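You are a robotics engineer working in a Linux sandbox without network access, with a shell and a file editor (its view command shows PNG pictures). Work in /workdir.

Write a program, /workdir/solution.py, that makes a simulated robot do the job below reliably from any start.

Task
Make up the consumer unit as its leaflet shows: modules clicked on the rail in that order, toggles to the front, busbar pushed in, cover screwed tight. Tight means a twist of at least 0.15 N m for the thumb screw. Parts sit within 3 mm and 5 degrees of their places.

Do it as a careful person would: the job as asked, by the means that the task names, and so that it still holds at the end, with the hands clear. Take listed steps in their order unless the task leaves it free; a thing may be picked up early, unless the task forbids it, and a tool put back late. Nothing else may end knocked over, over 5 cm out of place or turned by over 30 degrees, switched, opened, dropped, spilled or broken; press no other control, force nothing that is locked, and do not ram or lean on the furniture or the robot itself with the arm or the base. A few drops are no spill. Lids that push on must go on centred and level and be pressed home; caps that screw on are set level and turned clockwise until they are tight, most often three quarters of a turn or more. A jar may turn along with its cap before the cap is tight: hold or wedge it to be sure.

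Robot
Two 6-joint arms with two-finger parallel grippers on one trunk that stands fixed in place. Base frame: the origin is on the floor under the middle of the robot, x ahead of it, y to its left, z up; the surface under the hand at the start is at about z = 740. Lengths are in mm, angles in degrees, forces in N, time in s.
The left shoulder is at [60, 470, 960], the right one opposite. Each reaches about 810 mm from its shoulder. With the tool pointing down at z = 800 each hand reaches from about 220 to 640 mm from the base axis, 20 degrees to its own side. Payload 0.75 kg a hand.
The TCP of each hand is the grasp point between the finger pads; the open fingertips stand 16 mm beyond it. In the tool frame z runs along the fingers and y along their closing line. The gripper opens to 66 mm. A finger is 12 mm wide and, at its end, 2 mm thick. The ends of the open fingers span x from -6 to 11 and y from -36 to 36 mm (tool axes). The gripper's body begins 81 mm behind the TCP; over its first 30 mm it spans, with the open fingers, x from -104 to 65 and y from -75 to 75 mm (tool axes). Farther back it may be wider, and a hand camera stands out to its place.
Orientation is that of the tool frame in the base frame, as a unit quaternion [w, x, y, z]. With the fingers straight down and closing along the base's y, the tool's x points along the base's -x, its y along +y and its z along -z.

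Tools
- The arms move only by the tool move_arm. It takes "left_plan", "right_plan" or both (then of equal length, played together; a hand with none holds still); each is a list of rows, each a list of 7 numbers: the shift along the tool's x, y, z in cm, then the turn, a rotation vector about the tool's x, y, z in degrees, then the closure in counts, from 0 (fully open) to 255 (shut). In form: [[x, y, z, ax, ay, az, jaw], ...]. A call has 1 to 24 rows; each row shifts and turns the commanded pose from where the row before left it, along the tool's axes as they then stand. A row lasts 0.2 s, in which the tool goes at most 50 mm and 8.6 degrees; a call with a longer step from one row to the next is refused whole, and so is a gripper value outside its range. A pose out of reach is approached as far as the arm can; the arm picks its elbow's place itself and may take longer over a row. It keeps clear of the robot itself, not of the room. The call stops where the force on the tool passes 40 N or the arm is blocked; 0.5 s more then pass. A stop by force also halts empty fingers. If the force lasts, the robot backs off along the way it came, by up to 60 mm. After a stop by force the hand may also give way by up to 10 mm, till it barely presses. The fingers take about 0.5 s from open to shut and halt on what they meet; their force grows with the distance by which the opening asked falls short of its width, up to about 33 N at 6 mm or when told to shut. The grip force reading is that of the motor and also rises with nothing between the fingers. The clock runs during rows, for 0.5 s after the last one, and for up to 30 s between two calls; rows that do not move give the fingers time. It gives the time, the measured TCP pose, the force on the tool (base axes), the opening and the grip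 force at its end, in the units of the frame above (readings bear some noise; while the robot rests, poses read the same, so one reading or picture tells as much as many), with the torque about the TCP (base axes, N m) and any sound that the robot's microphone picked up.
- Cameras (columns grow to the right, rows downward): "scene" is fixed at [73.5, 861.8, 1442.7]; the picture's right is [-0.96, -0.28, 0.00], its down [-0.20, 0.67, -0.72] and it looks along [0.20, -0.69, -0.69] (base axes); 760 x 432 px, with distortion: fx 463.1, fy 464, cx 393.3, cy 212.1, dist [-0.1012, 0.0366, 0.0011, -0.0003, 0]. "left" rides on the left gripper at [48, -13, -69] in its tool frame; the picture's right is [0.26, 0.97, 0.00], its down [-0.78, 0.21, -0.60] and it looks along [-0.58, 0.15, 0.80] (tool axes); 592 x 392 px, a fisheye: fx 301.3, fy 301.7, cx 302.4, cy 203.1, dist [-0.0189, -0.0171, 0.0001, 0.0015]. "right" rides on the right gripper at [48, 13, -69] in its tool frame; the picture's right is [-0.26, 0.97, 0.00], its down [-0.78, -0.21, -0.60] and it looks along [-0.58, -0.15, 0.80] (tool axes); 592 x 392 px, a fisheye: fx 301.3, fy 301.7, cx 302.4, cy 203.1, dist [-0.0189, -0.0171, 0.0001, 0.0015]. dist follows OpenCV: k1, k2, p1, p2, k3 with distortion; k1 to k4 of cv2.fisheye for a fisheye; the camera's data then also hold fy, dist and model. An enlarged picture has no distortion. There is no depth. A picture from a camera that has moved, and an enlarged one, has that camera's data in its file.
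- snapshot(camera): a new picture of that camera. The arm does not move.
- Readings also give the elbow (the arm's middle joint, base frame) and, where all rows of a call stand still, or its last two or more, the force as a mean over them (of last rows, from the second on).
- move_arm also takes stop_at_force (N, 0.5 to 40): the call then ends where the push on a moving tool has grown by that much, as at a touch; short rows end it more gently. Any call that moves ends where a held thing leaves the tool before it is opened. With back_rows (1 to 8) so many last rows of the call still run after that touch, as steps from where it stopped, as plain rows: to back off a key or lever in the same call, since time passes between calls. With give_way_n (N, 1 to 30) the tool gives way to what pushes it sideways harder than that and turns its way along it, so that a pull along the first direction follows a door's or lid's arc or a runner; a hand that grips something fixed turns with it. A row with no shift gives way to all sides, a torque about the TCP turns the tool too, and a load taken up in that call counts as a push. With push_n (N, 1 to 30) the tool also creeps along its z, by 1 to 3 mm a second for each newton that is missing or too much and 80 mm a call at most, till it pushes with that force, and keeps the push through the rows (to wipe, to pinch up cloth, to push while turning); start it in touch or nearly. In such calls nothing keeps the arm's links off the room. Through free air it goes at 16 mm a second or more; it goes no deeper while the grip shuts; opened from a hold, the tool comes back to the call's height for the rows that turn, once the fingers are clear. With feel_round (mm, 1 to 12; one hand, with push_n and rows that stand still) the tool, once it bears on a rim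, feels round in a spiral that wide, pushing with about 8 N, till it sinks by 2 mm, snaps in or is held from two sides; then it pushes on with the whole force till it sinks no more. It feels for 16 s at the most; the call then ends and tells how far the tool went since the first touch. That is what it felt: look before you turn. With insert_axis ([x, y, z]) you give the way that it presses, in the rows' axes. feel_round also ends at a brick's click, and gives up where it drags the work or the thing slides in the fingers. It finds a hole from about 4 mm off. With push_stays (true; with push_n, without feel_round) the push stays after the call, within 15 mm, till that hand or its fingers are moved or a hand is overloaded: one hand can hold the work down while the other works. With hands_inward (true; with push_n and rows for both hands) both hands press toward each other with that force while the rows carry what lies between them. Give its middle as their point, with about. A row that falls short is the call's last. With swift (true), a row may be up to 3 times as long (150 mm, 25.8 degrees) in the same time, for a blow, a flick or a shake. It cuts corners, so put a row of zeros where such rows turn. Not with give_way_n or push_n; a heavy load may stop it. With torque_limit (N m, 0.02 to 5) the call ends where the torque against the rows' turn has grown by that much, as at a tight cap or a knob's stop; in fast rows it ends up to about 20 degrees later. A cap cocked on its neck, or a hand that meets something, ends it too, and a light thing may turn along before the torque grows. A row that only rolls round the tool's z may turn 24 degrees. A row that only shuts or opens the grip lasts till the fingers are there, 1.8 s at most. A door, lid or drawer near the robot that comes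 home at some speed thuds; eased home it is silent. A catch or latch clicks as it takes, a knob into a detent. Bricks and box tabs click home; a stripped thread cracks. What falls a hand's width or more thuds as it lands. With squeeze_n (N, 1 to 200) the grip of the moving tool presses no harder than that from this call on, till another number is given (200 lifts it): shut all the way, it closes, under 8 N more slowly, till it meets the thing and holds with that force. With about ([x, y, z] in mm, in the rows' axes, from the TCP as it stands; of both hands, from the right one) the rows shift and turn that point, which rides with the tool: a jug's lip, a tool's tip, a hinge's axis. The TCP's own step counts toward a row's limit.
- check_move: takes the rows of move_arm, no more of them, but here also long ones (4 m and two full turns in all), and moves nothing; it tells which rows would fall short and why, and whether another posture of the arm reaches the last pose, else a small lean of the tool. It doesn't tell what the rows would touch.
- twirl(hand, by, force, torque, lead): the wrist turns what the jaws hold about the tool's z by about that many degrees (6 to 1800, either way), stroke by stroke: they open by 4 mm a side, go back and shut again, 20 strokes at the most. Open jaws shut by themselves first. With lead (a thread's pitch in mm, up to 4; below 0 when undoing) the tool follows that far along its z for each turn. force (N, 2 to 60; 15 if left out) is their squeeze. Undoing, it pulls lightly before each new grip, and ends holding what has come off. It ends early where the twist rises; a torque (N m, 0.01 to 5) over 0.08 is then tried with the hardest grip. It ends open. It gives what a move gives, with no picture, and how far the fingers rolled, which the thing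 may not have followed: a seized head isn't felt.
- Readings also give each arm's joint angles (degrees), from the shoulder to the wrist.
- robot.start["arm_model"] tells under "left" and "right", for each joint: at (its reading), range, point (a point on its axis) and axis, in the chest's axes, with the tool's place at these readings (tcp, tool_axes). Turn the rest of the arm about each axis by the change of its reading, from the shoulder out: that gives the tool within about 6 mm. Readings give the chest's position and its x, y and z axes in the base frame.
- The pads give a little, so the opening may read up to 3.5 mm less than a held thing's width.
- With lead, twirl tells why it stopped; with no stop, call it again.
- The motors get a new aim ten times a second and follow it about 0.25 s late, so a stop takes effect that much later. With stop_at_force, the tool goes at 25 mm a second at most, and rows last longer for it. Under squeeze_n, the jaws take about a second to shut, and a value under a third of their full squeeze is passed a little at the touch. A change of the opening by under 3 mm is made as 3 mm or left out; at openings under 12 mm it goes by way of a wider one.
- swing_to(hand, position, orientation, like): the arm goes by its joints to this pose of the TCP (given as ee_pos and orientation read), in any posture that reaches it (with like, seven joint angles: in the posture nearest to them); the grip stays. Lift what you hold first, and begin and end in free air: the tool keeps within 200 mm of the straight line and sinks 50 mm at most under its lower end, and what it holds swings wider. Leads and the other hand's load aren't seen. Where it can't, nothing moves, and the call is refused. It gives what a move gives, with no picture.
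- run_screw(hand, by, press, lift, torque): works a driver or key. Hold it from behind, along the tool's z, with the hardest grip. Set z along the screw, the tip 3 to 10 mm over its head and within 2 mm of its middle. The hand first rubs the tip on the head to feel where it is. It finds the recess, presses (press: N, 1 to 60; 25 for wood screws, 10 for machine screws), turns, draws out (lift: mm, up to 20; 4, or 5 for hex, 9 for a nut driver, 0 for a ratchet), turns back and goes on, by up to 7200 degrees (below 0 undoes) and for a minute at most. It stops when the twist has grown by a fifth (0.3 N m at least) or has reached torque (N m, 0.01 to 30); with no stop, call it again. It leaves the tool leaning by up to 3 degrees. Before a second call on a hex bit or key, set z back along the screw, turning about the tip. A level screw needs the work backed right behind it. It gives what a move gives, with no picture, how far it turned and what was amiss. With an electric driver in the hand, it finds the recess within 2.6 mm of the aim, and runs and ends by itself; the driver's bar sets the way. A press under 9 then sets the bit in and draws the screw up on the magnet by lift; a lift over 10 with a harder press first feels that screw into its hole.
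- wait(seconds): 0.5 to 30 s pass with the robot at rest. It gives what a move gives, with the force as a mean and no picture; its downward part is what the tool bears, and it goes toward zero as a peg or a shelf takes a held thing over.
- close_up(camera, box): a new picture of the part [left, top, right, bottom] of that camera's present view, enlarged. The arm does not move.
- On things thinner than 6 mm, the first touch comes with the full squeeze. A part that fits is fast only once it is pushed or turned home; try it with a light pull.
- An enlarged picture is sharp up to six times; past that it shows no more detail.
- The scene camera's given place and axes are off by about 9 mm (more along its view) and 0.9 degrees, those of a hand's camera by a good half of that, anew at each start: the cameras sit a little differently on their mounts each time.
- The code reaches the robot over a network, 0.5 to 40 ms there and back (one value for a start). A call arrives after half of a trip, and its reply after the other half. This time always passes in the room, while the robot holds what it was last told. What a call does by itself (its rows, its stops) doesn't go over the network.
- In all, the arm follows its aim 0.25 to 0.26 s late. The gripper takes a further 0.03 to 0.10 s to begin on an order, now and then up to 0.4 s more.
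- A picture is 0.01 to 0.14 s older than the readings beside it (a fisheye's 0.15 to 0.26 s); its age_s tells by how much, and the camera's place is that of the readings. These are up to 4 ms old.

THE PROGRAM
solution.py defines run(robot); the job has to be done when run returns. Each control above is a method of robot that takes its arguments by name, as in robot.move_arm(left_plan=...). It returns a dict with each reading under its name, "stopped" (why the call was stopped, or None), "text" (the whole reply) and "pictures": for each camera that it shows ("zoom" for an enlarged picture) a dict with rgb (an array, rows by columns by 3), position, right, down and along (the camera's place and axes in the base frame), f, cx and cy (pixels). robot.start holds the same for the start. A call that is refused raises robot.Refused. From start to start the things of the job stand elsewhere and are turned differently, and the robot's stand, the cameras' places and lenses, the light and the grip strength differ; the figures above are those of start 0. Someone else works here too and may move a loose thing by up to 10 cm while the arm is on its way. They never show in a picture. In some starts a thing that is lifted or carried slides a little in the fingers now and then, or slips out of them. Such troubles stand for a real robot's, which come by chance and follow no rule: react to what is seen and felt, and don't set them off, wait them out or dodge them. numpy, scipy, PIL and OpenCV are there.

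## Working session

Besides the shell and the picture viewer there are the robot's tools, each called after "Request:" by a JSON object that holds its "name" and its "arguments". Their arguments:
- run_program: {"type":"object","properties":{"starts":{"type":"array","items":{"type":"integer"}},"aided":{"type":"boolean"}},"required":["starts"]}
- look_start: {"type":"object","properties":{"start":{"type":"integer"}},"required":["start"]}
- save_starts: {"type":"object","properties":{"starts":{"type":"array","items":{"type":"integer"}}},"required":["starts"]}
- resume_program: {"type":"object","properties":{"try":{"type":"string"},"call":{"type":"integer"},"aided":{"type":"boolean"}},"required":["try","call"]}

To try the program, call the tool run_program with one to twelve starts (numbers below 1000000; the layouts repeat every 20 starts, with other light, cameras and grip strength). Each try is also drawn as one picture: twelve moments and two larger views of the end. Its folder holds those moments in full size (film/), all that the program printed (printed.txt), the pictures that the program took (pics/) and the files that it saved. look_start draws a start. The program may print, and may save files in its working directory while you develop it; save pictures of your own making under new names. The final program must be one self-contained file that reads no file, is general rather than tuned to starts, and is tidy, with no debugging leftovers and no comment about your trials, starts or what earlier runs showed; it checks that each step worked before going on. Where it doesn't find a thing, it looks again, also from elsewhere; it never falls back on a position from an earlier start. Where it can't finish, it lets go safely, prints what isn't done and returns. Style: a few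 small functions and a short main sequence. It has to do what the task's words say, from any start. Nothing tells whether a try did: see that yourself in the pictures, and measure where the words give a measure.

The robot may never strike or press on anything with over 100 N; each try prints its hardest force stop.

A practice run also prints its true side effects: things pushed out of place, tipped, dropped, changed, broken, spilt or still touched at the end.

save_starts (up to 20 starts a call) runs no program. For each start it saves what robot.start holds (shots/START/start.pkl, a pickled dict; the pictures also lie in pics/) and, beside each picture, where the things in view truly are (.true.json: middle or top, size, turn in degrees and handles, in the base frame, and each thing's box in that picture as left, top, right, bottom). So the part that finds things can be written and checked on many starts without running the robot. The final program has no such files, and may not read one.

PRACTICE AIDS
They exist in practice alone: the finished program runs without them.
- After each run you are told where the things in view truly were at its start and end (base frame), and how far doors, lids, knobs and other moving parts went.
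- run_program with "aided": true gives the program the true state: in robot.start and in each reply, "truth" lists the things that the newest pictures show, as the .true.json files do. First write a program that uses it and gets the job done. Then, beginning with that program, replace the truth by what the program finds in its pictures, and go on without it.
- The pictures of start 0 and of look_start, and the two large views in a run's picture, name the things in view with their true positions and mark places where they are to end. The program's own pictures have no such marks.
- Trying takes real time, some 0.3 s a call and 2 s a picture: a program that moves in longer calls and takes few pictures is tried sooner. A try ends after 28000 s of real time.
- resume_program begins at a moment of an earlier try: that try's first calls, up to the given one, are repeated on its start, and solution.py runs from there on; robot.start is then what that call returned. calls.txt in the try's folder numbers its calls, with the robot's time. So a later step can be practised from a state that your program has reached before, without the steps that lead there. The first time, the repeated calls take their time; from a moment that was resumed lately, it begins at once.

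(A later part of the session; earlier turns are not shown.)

View /workdir/tmp/m.jpg

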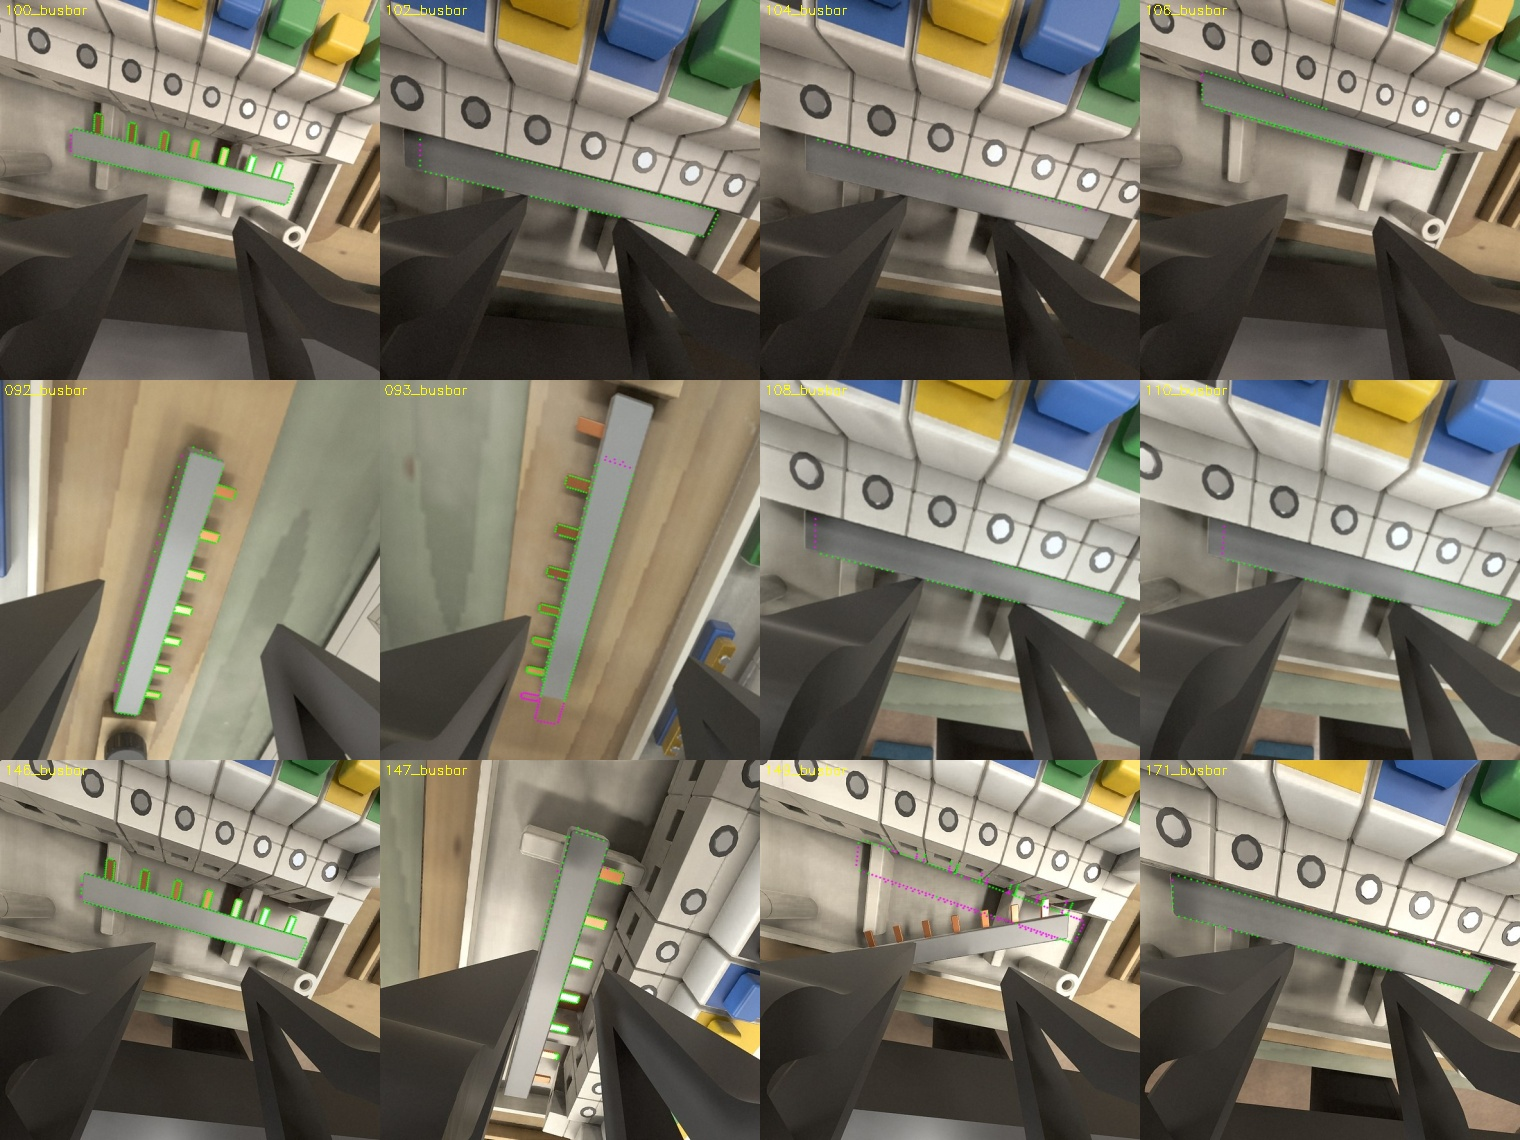

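```bash
cd /workdir/runs; awk '$1>=487 && $1<=496' 037_start34/calls.log | cut -c1-230; echo; awk '$1>=515 && $1<=522' 037_start34/calls.log | cut -c1-250; echo; awk '$1>=853 && $1<=864' 037_start30/calls.log | cut -c1-230; grep -h "40 N" 037_start*/calls.log | cut -c1-190; grep -E "^(STEP|TROUBLE|TAKE|ROOM| put down)" 037_start29/dev.log | grep -B3 -A3 TROUBLE | sed -n 1,40p | cut -c1-170
```

```text
488 948.6 move_arm {'left_plan': 9} [422.5, 384.4, 1042.8] F [-13.6, 2.2, -6.2] M [0.06, -0.32, 0.05] w 65.8 0.1 
490 950.8 move_arm {'left_plan': 8} [483.0, 225.3, 1010.7] F [-18.2, 9.8, -7.2] M [-0.05, -0.31, 0.01] w 65.8 0.0 
492 954.3 move_arm {'left_plan': 14} [449.8, 100.4, 1012.1] F [12.0, -8.8, -0.2] M [0.19, 0.05, -0.08] w 65.8 0.2 
494 958.3 move_arm {'left_plan': 17} [286.3, 514.7, 1048.0] F [10.1, 1.2, 2.3] M [-0.04, -0.34, 0.09] w 65.8 0.0 
495 961.3 move_arm {'right_plan': 12} [445.2, -267.4, 1067.3] F [-13.6, -6.3, -7.0] M [-0.04, -0.14, 0.0] w 65.8 0.1 

516 1022.9 move_arm {'left_plan': 11} [403.7, 367.7, 1051.0] F [-12.0, 2.9, -4.5] M [0.15, 0.27, -0.1] w 65.8 0.0 
518 1025.1 move_arm {'left_plan': 8} [467.7, 231.4, 1023.5] F [-14.5, 7.4, -6.5] M [-0.03, -0.31, 0.08] w 65.8 0.0 
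520 1027.2 move_arm {'left_plan': 7} [453.5, 117.2, 1019.0] F [-16.0, 11.8, -6.7] M [-0.04, -0.31, 0.12] w 65.8 0.1 
522 1031.2 move_arm {'left_plan': 17} [291.6, 515.3, 1050.5] F [10.9, 1.9, 3.7] M [-0.01, -0.31, 0.07] w 65.8 0.0 

853 1584.4 move_arm {'left_plan': 9} [276.9, 102.8, 820.4] F [1.4, -4.2, 5.2] M [0.26, 0.14, 0.04] w 18.9 0.2 
854 1586.1 move_arm {'left_plan': 6} [276.5, 105.7, 801.2] F [0.1, 0.6, 5.8] M [0.28, 0.1, 0.0] w 18.9 0.2 
855 1587.0 move_arm {'left_plan': 2} [277.6, 102.4, 800.4] F [2.2, 1.3, 8.9] M [0.31, 0.14, 0.05] w 18.9 0.9 
856 1587.9 move_arm {'left_plan': 2} [277.8, 101.4, 799.9] F [2.8, -0.6, 9.9] M [0.11, -0.16, -0.07] w 19.2 1.2 
857 1588.8 move_arm {'left_plan': 2} [274.5, 102.9, 798.1] F [-1.1, 4.8, 8.5] M [-0.21, -0.3, -0.03] w 19.2 1.2 
858 1589.8 move_arm {'left_plan': 2} [274.6, 103.1, 797.9] F [2.8, 0.4, 10.9] M [0.27, 0.15, 0.0] w 19.2 1.6 
859 1591.3 move_arm {'left_plan': 3} [274.6, 103.2, 797.8] F [2.0, -0.4, 11.0] M [0.06, 0.06, 0.02] w 18.0 31.9 
860 1592.2 move_arm {'left_plan': 2} [274.6, 103.1, 797.9] F [0.0, 0.3, 5.0] M [-0.12, -0.21, -0.01] w 18.0 31.2 
861 1593.1 move_arm {'left_plan': 2} [274.6, 103.1, 798.0] F [0.4, 0.9, 4.9] M [-0.1, -0.14, -0.01] w 18.0 31.3 
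862 1594.8 move_arm {'left_plan': 3} [274.1, 103.0, 797.9] F [0.6, 0.2, 2.7] M [-0.09, -0.09, -0.06] w 19.8 1.7 
863 1596.5 move_arm {'left_plan': 6} [270.8, 105.0, 847.2] F [-0.2, 1.2, -8.8] M [-0.25, -0.19, -0.09] w 17.4 30.5 
864 1601.2 move_arm {'left_plan': 21} [249.1, 113.6, 835.8] F [0.6, -2.7, 5.0] M [0.28, -0.02, 0.04] w 43.4 0.1 
548 1037.5 move_arm {'left_plan': 4} [267.1, 91.7, 838.7] F [-2.2, 3.1, -3.4] M [-0.36, -0.26, 0.05] w 21.4 25.8 {'stopped': 'stopped in row 2 (left hand): the force on the tool passed its l
1061 1483.1 move_arm {'left_plan': 9} [254.1, 404.2, 838.8] F [3.2, -4.1, -6.1] M [0.27, -0.03, 0.07] w 21.3 30.0 {'stopped': 'stopped in row 8 (left hand): the force on the tool passed its 
82 157.5 move_arm {'right_plan': 24} [533.0, -79.8, 898.6] F [-10.8, -10.9, 0.2] M [-0.1, 0.36, 0.02] w 44.5 29.1 {'stopped': 'stopped in row 4 (right hand): the force on the tool passed its
489 931.6 move_arm {'left_plan': 24} [383.1, 583.1, 930.1] F [-5.8, -1.5, -3.4] M [0.2, -0.24, 0.25] w 12.1 33.0 {'stopped': 'stopped in row 8 (left hand): the force on the tool passed its l
492 935.4 move_arm {'left_plan': 24} [389.7, 553.8, 952.8] F [-3.5, -0.7, -1.8] M [0.18, -0.03, 0.25] w 12.9 32.9 {'stopped': 'stopped in row 5 (left hand): the force on the tool passed its 
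539 1087.2 move_arm {'left_plan': 2} [503.8, 203.4, 780.1] F [-0.8, 0.2, 5.4] M [-0.06, 0.07, -0.06] w 42.1 2.1 {'stopped': 'stopped in row 2 (left hand): the force on the tool passed its li
 put down [ 200.  -123.     0.7    0.     0.   -90. ] 10.332906900280156
TAKE red right [603.37 -63.42 758.87  -2.69 -75.1   -4.24] tool z [ 0.34  0.01 -0.94] (44.8, 62, 2, False) t 136.0
 put down [ 520. -133.   -9.    0.    0.  120.] 24.152215230280063
TROUBLE a place is out of the right arm's reach 150.4
TROUBLE a place is out of the right arm's reach 152.0
TROUBLE a place is out of the right arm's reach 152.9
TROUBLE a place is out of the right arm's reach 153.8
 put down [520. -43.  -9.   0.   0.  90.] 2.090284264839042
TROUBLE the right arm was stopped: stopped in row 4 (right hand): the force on the tool passed its limit at 40 N (the readings are from after the stop); the commanded pos
 put down [520.  47.  -9.   0.   0.  30.] 2.1911606801086414
TAKE red right [ 445.66 -258.62  741.18    0.      0.    -63.58] tool z [-0.  0. -1.] (44.8, 62, 0, True) t 173.4
 put down [ 320.  -123.     0.7    0.     0.   -90. ] 11.975901628148396
--
TAKE cover left [422.01 543.7  750.18  -0.    -0.   -92.8 ] tool z [ 0. -0. -1.] (11.5, 30, 0, True) t 917.2
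STEP 12 stand the right screw
TAKE screw left [534.07 126.45 752.18   0.    -0.   149.41] tool z [ 0.22 -0.13 -0.97] (22.6, 36, 1.0, True) t 1012.6
TROUBLE the screw did not catch in its post 1109.8
TROUBLE the screw did not catch in its post 1201.8
TROUBLE the screw did not catch in its post 1289.8
TROUBLE the screw did not catch in its post 1379.3
TROUBLE the screw did not catch in its post 1470.8
TROUBLE a place is out of the left arm's reach 1521.7
TROUBLE the unit part is not where it was 1529.0
 put down [ 400.   -33.     2.7    0.     0.  -150. ] 60.00961895447941
```

```bash
cd /workdir/runs; awk '$2>=998 && $2<=1016' 037_start34/calls.log | cut -c1-200; echo; awk '$2>=1078 && $2<=1092' 037_start34/calls.log | cut -c1-200; echo 29; awk '$2>=135 && $2<=165' 037_start29/calls.log | cut -c1-200; sed -n '/^STEP 1 /,/^STEP 2/p' 037_start29/dev.log | head -30 | cut -c1-170; echo 33; awk '$2>=915 && $2<=950' 037_start33/calls.log | cut -c1-200;  sed -n '/^STEP 11/,/^STEP 12/p' 037_start33/dev.log | head -24 | cut -c1-170; echo 22;  awk '$2>=1031 && $2<=1040' 037_start22/calls.log | cut -c1-200
```

```text
503 1000.8 move_arm {'right_plan': 15} [275.4, -388.0, 1045.4] F [10.6, 5.1, 2.4] M [0.18, -0.26, -0.02] w 65.8 0.0 
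504 1004.6 move_arm {'left_plan': 16} [489.7, 209.1, 854.0] F [-7.0, 5.4, 2.8] M [0.01, 0.15, 0.07] w 41.6 0.0 
506 1007.3 move_arm {'left_plan': 10} [497.6, 179.3, 793.1] F [0.3, -0.7, 4.0] M [0.04, 0.24, 0.05] w 41.6 0.1 
507 1009.0 move_arm {'left_plan': 6} [500.1, 181.0, 773.9] F [-12.7, 8.7, 4.2] M [0.09, 0.32, 0.02] w 41.6 0.0 
508 1010.0 move_arm {'left_plan': 2} [501.7, 181.3, 771.2] F [-12.8, 8.0, 2.9] M [0.09, 0.23, 0.02] w 41.6 0.1 
509 1011.3 move_arm {'left_plan': 3} [503.0, 181.1, 771.0] F [-6.5, 2.1, 2.6] M [0.1, 0.29, 0.01] w 22.8 33.0 
510 1012.3 move_arm {'left_plan': 2} [503.6, 181.5, 771.4] F [-7.2, 5.3, -0.4] M [-0.03, 0.13, 0.02] w 22.8 32.8 
511 1013.2 move_arm {'left_plan': 2} [504.1, 181.3, 771.8] F [-8.3, 6.0, -1.5] M [-0.12, -0.02, 0.01] w 22.8 33.2 
512 1014.6 move_arm {'left_plan': 3} [504.9, 182.1, 772.1] F [-2.3, 1.7, -0.7] M [0.05, 0.25, 0.03] w 41.6 0.0 

532 1078.8 move_arm {'left_plan': 24} [496.3, 167.9, 860.6] F [-15.1, 10.8, -0.1] M [-0.24, -0.18, 0.02] w 41.6 0.0 
533 1079.7 move_arm {'left_plan': 2} [496.7, 167.7, 850.8] F [-0.1, 0.5, 4.5] M [0.07, 0.23, 0.01] w 41.6 0.1 
535 1082.9 move_arm {'left_plan': 10} [498.7, 206.1, 790.7] F [1.5, -0.9, 4.5] M [0.09, 0.28, 0.07] w 41.6 0.1 
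536 1084.2 move_arm {'left_plan': 4} [499.5, 205.6, 779.2] F [-14.7, 8.1, 8.6] M [0.24, 0.47, -0.12] w 42.1 1.7 
537 1085.2 move_arm {'left_plan': 2} [502.4, 204.7, 778.9] F [-2.5, 0.2, 23.0] M [0.34, 1.17, -0.22] w 43.2 5.3 
538 1086.1 move_arm {'left_plan': 2} [503.8, 203.8, 778.7] F [-2.9, 2.2, 30.2] M [0.42, 1.44, -0.28] w 43.7 6.6 
539 1087.2 move_arm {'left_plan': 2} [503.8, 203.4, 780.1] F [-0.8, 0.2, 5.4] M [-0.06, 0.07, -0.06] w 42.1 2.1 {'stopped': 'stopped in row 2 (left hand): the force on the tool passed its limit at 40 
540 1088.2 move_arm {'left_plan': 2} [503.8, 203.3, 780.5] F [7.6, -5.3, -1.5] M [0.21, 0.22, -0.07] w 41.9 0.3 
541 1089.1 move_arm {'left_plan': 2} [503.9, 203.3, 780.7] F [2.6, -1.8, -3.2] M [0.15, 0.12, -0.01] w 41.6 0.0 
542 1090.3 move_arm {'left_plan': 3} [504.1, 203.3, 781.0] F [3.0, -3.1, -3.3] M [0.12, 0.13, 0.0] w 41.6 0.0 
29
67 136.0 move_arm {'right_plan': 4} [293.9, 68.7, 857.5] F [-0.4, -0.4, -8.4] M [0.29, -0.14, 0.11] w 62.2 0.1 
68 140.1 move_arm {'right_plan': 13} [525.7, -62.6, 855.8] F [-2.4, -1.3, 3.6] M [-0.3, 0.12, -0.07] w 62.2 0.1 
70 143.1 move_arm {'right_plan': 9} [552.3, -60.8, 805.7] F [4.9, 5.6, 4.9] M [-0.16, 0.28, -0.08] w 62.2 0.1 
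71 144.9 move_arm {'right_plan': 6} [551.5, -63.3, 785.4] F [4.7, 5.0, 4.3] M [-0.14, 0.31, -0.04] w 62.2 0.1 
72 145.8 move_arm {'right_plan': 2} [550.5, -64.6, 779.9] F [-14.5, -13.6, 4.0] M [-0.16, 0.28, -0.08] w 62.2 0.0 
73 146.7 move_arm {'right_plan': 2} [552.6, -62.4, 782.5] F [-23.7, -22.1, 4.1] M [0.13, -0.22, 0.01] w 62.2 0.0 
74 148.1 move_arm {'right_plan': 3} [553.6, -61.6, 782.8] F [-9.6, -9.2, 2.7] M [0.13, -0.14, 0.01] w 44.5 28.8 
75 150.4 move_arm {'right_plan': 9} [549.1, -65.3, 873.6] F [-12.4, -13.4, -6.2] M [0.05, -0.14, 0.08] w 44.5 29.1 
77 152.0 move_arm {'right_plan': 2} [549.6, -64.5, 875.2] F [10.7, 9.4, -5.6] M [0.04, 0.02, 0.02] w 44.5 29.1 
78 152.9 move_arm {'right_plan': 2} [549.7, -64.4, 875.6] F [0.7, 1.7, -7.4] M [0.08, -0.06, 0.02] w 44.5 29.0 
79 153.8 move_arm {'right_plan': 2} [550.2, -64.0, 880.5] F [-6.5, -7.6, -8.2] M [0.21, -0.18, 0.04] w 44.5 29.5 
80 154.8 move_arm {'right_plan': 2} [551.0, -63.2, 885.5] F [-0.7, -2.5, -6.6] M [0.07, 0.05, -0.02] w 44.5 29.3 
81 156.1 move_arm {'right_plan': 4} [551.8, -60.5, 908.6] F [-8.8, -9.2, -0.9] M [0.1, -0.16, -0.01] w 44.5 28.5 
82 157.5 move_arm {'right_plan': 24} [533.0, -79.8, 898.6] F [-10.8, -10.9, 0.2] M [-0.1, 0.36, 0.02] w 44.5 29.1 {'stopped': 'stopped in row 4 (right hand): the force on the tool passed its limit at 
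83 158.4 move_arm {'right_plan': 2} [532.8, -79.9, 891.6] F [19.8, 18.1, -0.4] M [-0.28, 0.17, -0.06] w 44.5 29.5 
84 159.8 move_arm {'right_plan': 4} [533.5, -79.1, 899.7] F [-19.7, -18.8, -5.4] M [0.26, -0.09, 0.05] w 44.5 29.0 
STEP 1 click the red module on
ROOM blue right [493.01 -37.92 750.18   0.     0.   -92.2 ] tool z [ 0.01  0.37 -0.93] (44.8, 62, 1, False)
  refind blue 0.75 [-0.96  0.38  2.72  0.12 -0.09  0.05] 1
  settled [ 0.82 -0.83  0.91  0.24  0.21  0.01]
  held blue 0.81 [-0.56  0.22  0.74 -0.23  0.32  0.02] w 44.2 2
  grip vs plan [ 1.38 -0.05  3.88  0.22  0.63 -0.07]
 put down [ 200.  -123.     0.7    0.     0.   -90. ] 10.332906900280156
 bear 3 [0 0 0] [ 0.56  0.85  5.2   0.27 -0.08 -0.06] [-3.6, -9.6, 13.7]  131.9
TAKE red right [603.37 -63.42 758.87  -2.69 -75.1   -4.24] tool z [ 0.34  0.01 -0.94] (44.8, 62, 2, False) t 136.0
  refind red 0.80 [ 0.77  0.58  0.3  -0.59  0.23  0.08] 3
  settled [ 0.51 -0.2  -1.09  0.09  0.18 -0.31]
  held red 0.80 [-2.59 -0.24 -0.09 -0.1  -0.23 -0.56] w 44.5 4
  grip vs plan [-1.92  0.73  0.56 -0.52  0.22 -0.24]
 put down [ 520. -133.   -9.    0.    0.  120.] 24.152215230280063
TROUBLE a place is out of the right arm's reach 150.4
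TROUBLE a place is out of the right arm's reach 152.0
TROUBLE a place is out of the right arm's reach 152.9
TROUBLE a place is out of the right arm's reach 153.8
 put down [520. -43.  -9.   0.   0.  90.] 2.090284264839042
TROUBLE the right arm was stopped: stopped in row 4 (right hand): the force on the tool passed its limit at 40 N (the readings are from after the stop); the commanded pos
 put down [520.  47.  -9.   0.   0.  30.] 2.1911606801086414
 bear 3 [0 0 0] [-0.92 -0.14  1.13 -0.26 -0.02 -0.31] [1.3, 0.2, 7.5]  168.8
TAKE red right [ 445.66 -258.62  741.18    0.      0.    -63.58] tool z [-0.  0. -1.] (44.8, 62, 0, True) t 173.4
  refind red 0.87 [-0.18 -0.64 -0.98  0.23  0.18 -0.1 ] 5
  settled [-0.34  0.03 -1.29  0.04  0.17  0.01]
  held red 0.85 [-1.29 -0.03 -2.91  0.01 -0.03  0.  ] w 44.5 6
  grip vs plan [ 1.36 -0.01 -4.32 -0.01  0.1   0.  ]
 put down [ 320.  -123.     0.7    0.     0.   -90. ] 11.975901628148396
 bear 3 [0 0 0] [ 2.85 -1.03  1.98 -0.4  -0.29 -0.04] [0.9, 3.3, 16.6]  204.3
TAKE red left [285.58 -53.83 750.18  -0.     0.   176.85] tool z [-0. -0. -1.] (44.8, 62, 0, True) t 208.3
33
480 917.7 move_arm {'left_plan': 24} [313.3, 568.6, 864.6] F [-10.8, -4.3, -1.2] M [0.14, -0.28, -0.07] w 29.6 0.1 
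481 920.1 move_arm {'left_plan': 9} [337.9, 665.6, 851.8] F [2.1, 0.3, 5.5] M [-0.18, 0.27, -0.09] w 29.6 0.0 
483 923.0 move_arm {'left_plan': 9} [381.8, 662.7, 827.2] F [1.7, 2.1, 5.4] M [-0.21, 0.25, -0.03] w 29.6 0.1 
484 924.3 move_arm {'left_plan': 4} [381.5, 661.7, 810.7] F [0.8, 2.7, 5.6] M [-0.19, 0.23, 0.07] w 29.6 0.0 
485 925.3 move_arm {'left_plan': 2} [382.0, 661.9, 806.6] F [2.9, 1.8, 5.9] M [-0.21, 0.24, 0.09] w 29.6 0.1 
486 926.6 move_arm {'left_plan': 3} [382.1, 661.9, 806.4] F [2.7, 1.2, 7.3] M [-0.02, 0.53, -0.05] w 11.7 32.6 
487 929.0 move_arm {'left_plan': 9} [380.8, 661.0, 903.8] F [-0.2, -0.7, -13.5] M [0.45, -0.4, 0.04] w 11.7 32.6 
489 931.6 move_arm {'left_plan': 24} [383.1, 583.1, 930.1] F [-5.8, -1.5, -3.4] M [0.2, -0.24, 0.25] w 12.1 33.0 {'stopped': 'stopped in row 8 (left hand): the force on the tool passed its limit at 40
490 932.6 move_arm {'left_plan': 2} [383.5, 583.4, 929.9] F [0.4, -0.4, -2.4] M [0.06, -0.16, 0.34] w 12.1 33.1 
491 934.0 move_arm {'left_plan': 4} [383.2, 583.2, 936.1] F [5.3, 2.0, -11.0] M [0.23, -0.4, 0.36] w 12.1 33.2 
492 935.4 move_arm {'left_plan': 24} [389.7, 553.8, 952.8] F [-3.5, -0.7, -1.8] M [0.18, -0.03, 0.25] w 12.9 32.9 {'stopped': 'stopped in row 5 (left hand): the force on the tool passed its limit at 4
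493 936.3 move_arm {'left_plan': 2} [389.8, 554.2, 952.9] F [0.1, 0.9, -1.6] M [0.01, 0.06, 0.29] w 12.9 33.3 
494 937.7 move_arm {'left_plan': 4} [389.7, 553.1, 958.7] F [5.6, 1.9, -11.3] M [0.22, -0.76, 0.33] w 13.3 32.5 
495 941.6 move_arm {'left_plan': 16} [396.4, 661.7, 826.3] F [2.6, 1.7, 4.5] M [0.09, 0.29, -0.03] w 12.1 34.3 
496 943.4 move_arm {'left_plan': 6} [392.6, 662.0, 814.1] F [-0.9, 1.2, 3.6] M [-0.07, -0.07, -0.07] w 11.7 33.3 
497 945.6 move_arm {'left_plan': 8} [392.1, 662.5, 806.8] F [3.3, 4.6, 15.5] M [-0.19, 0.49, -0.03] w 11.7 33.3 
498 946.5 move_arm {'left_plan': 2} [392.0, 662.5, 806.8] F [2.1, 1.0, 3.3] M [0.36, -0.27, -0.1] w 11.7 33.2 
499 948.3 move_arm {'left_plan': 3} [392.0, 662.4, 807.0] F [-0.9, -0.2, -0.3] M [0.1, -0.05, -0.01] w 29.6 0.2 
500 950.0 move_arm {'left_plan': 6} [391.4, 661.9, 851.6] F [-0.9, -1.6, -9.4] M [0.12, -0.32, 0.02] w 29.6 0.0 
STEP 11 put the cover on
TAKE cover left [356.72 552.26 749.37   0.    -0.    76.52] tool z [ 0.  0. -1.] (11.5, 30, 0, True) t 912.3
  refind cover 0.83 [ 0.9   0.32 -0.29 -0.15 -0.29 -0.05] 111
  settled [-0.18 -0.15 -0.21  0.1   0.19 -0.07]
  held cover 0.80 [-0.46  0.55 -0.09 -0.71  0.29 -0.01] w 11.7 112
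  grip vs plan [ 0.18  0.53 -1.96 -0.27  0.71 -0.01]
TROUBLE the left arm was stopped: stopped in row 8 (left hand): the force on the tool passed its limit at 40 N (the readings are from after the stop); the commanded pose 
TROUBLE the left arm was stopped: stopped in row 5 (left hand): the force on the tool passed its limit at 40 N (the readings are from after the stop); the commanded pose 
 put down [-280.    47.     0.7    0.    -0.   180. ] 0.0736514433832151
 bear 3 [0 0 0] [-1.43 -1.77  0.69 -0.15  0.06 -0.13] [3.3, 4.6, 15.5] popsnap 945.6
found unit 0.8 0.88 [308.18 272.8  749.37  -0.    -0.   -91.24]
found cover 0.8 0.92 [390.24 549.   749.37  -0.    -0.    88.06]
found screw 0.8 0.92 [450.68 194.16 751.37   0.     0.   141.55]
found screw 0.8 0.89 [450.94 140.35 751.37   0.    -0.   -22.61]
TAKE cover left [390.24 549.   749.37  -0.    -0.    88.06] tool z [ 0. -0. -1.] (11.5, 30, 0, True) t 972.4
  refind cover 0.85 [ 2.9   0.18  0.77 -0.32 -0.29  0.05] 113
  settled [-0.96 -0.4  -0.24  0.01  0.28  0.03]
  held cover 0.80 [ 1.21  0.26  0.16 -0.74  0.34  0.21] w 11.7 114
  grip vs plan [ 0.49  0.34 -2.05 -0.16  0.74  0.22]
TROUBLE the left arm was stopped: stopped in row 3 (left hand): the arm was blocked; the commanded pose is now the measured one 1004.7
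  held cover 0.52 [-15.63   2.53  -1.58  -3.3   -6.63  -0.23] w 12.1 115
  refind unit 0.82 [-0.82  1.48 -0.25 -0.   -0.04  0.26] 116
 off [ -3.11 -14.13  88.65  -6.36  -2.43  -2.67]
  held cover 0.80 [ 6.03  1.64 14.53 -0.63 10.19 -0.52] w 12.1 117
22
542 1032.2 move_arm {'left_plan': 6} [269.9, 92.3, 852.5] F [-6.1, 10.5, 1.5] M [0.32, 0.1, -0.02] w 21.4 26.7 
545 1033.4 move_arm {'left_plan': 2} [269.8, 90.4, 848.3] F [-7.3, 10.1, 0.9] M [-0.19, -0.2, -0.03] w 21.4 25.8 
546 1034.3 move_arm {'left_plan': 2} [269.1, 91.3, 848.6] F [3.3, -5.2, -6.7] M [-0.3, -0.09, 0.04] w 21.4 25.9 
547 1036.7 move_arm {'left_plan': 9} [268.5, 91.5, 840.5] F [-1.7, -0.9, 12.9] M [0.48, 0.24, -0.08] w 21.4 26.6 
548 1037.5 move_arm {'left_plan': 4} [267.1, 91.7, 838.7] F [-2.2, 3.1, -3.4] M [-0.36, -0.26, 0.05] w 21.4 25.8 {'stopped': 'stopped in row 2 (left hand): the force on the tool passed its limit at 40
549 1038.4 move_arm {'left_plan': 2} [267.1, 92.0, 838.7] F [2.9, -4.2, -3.7] M [0.05, 0.11, 0.07] w 21.4 26.2 
```

```bash
cd /workdir; wc -l src/*
```

```text
      0 src/__pycache__
    262 src/arm.py
    197 src/bench.py
     63 src/calib.py
     74 src/dbg.py
    187 src/detect.py
     29 src/exp.py
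     80 src/geo.py
      5 src/head.txt
    423 src/job.py
    196 src/parts.py
    104 src/plan.py
    190 src/vis.py
   1810 total
```

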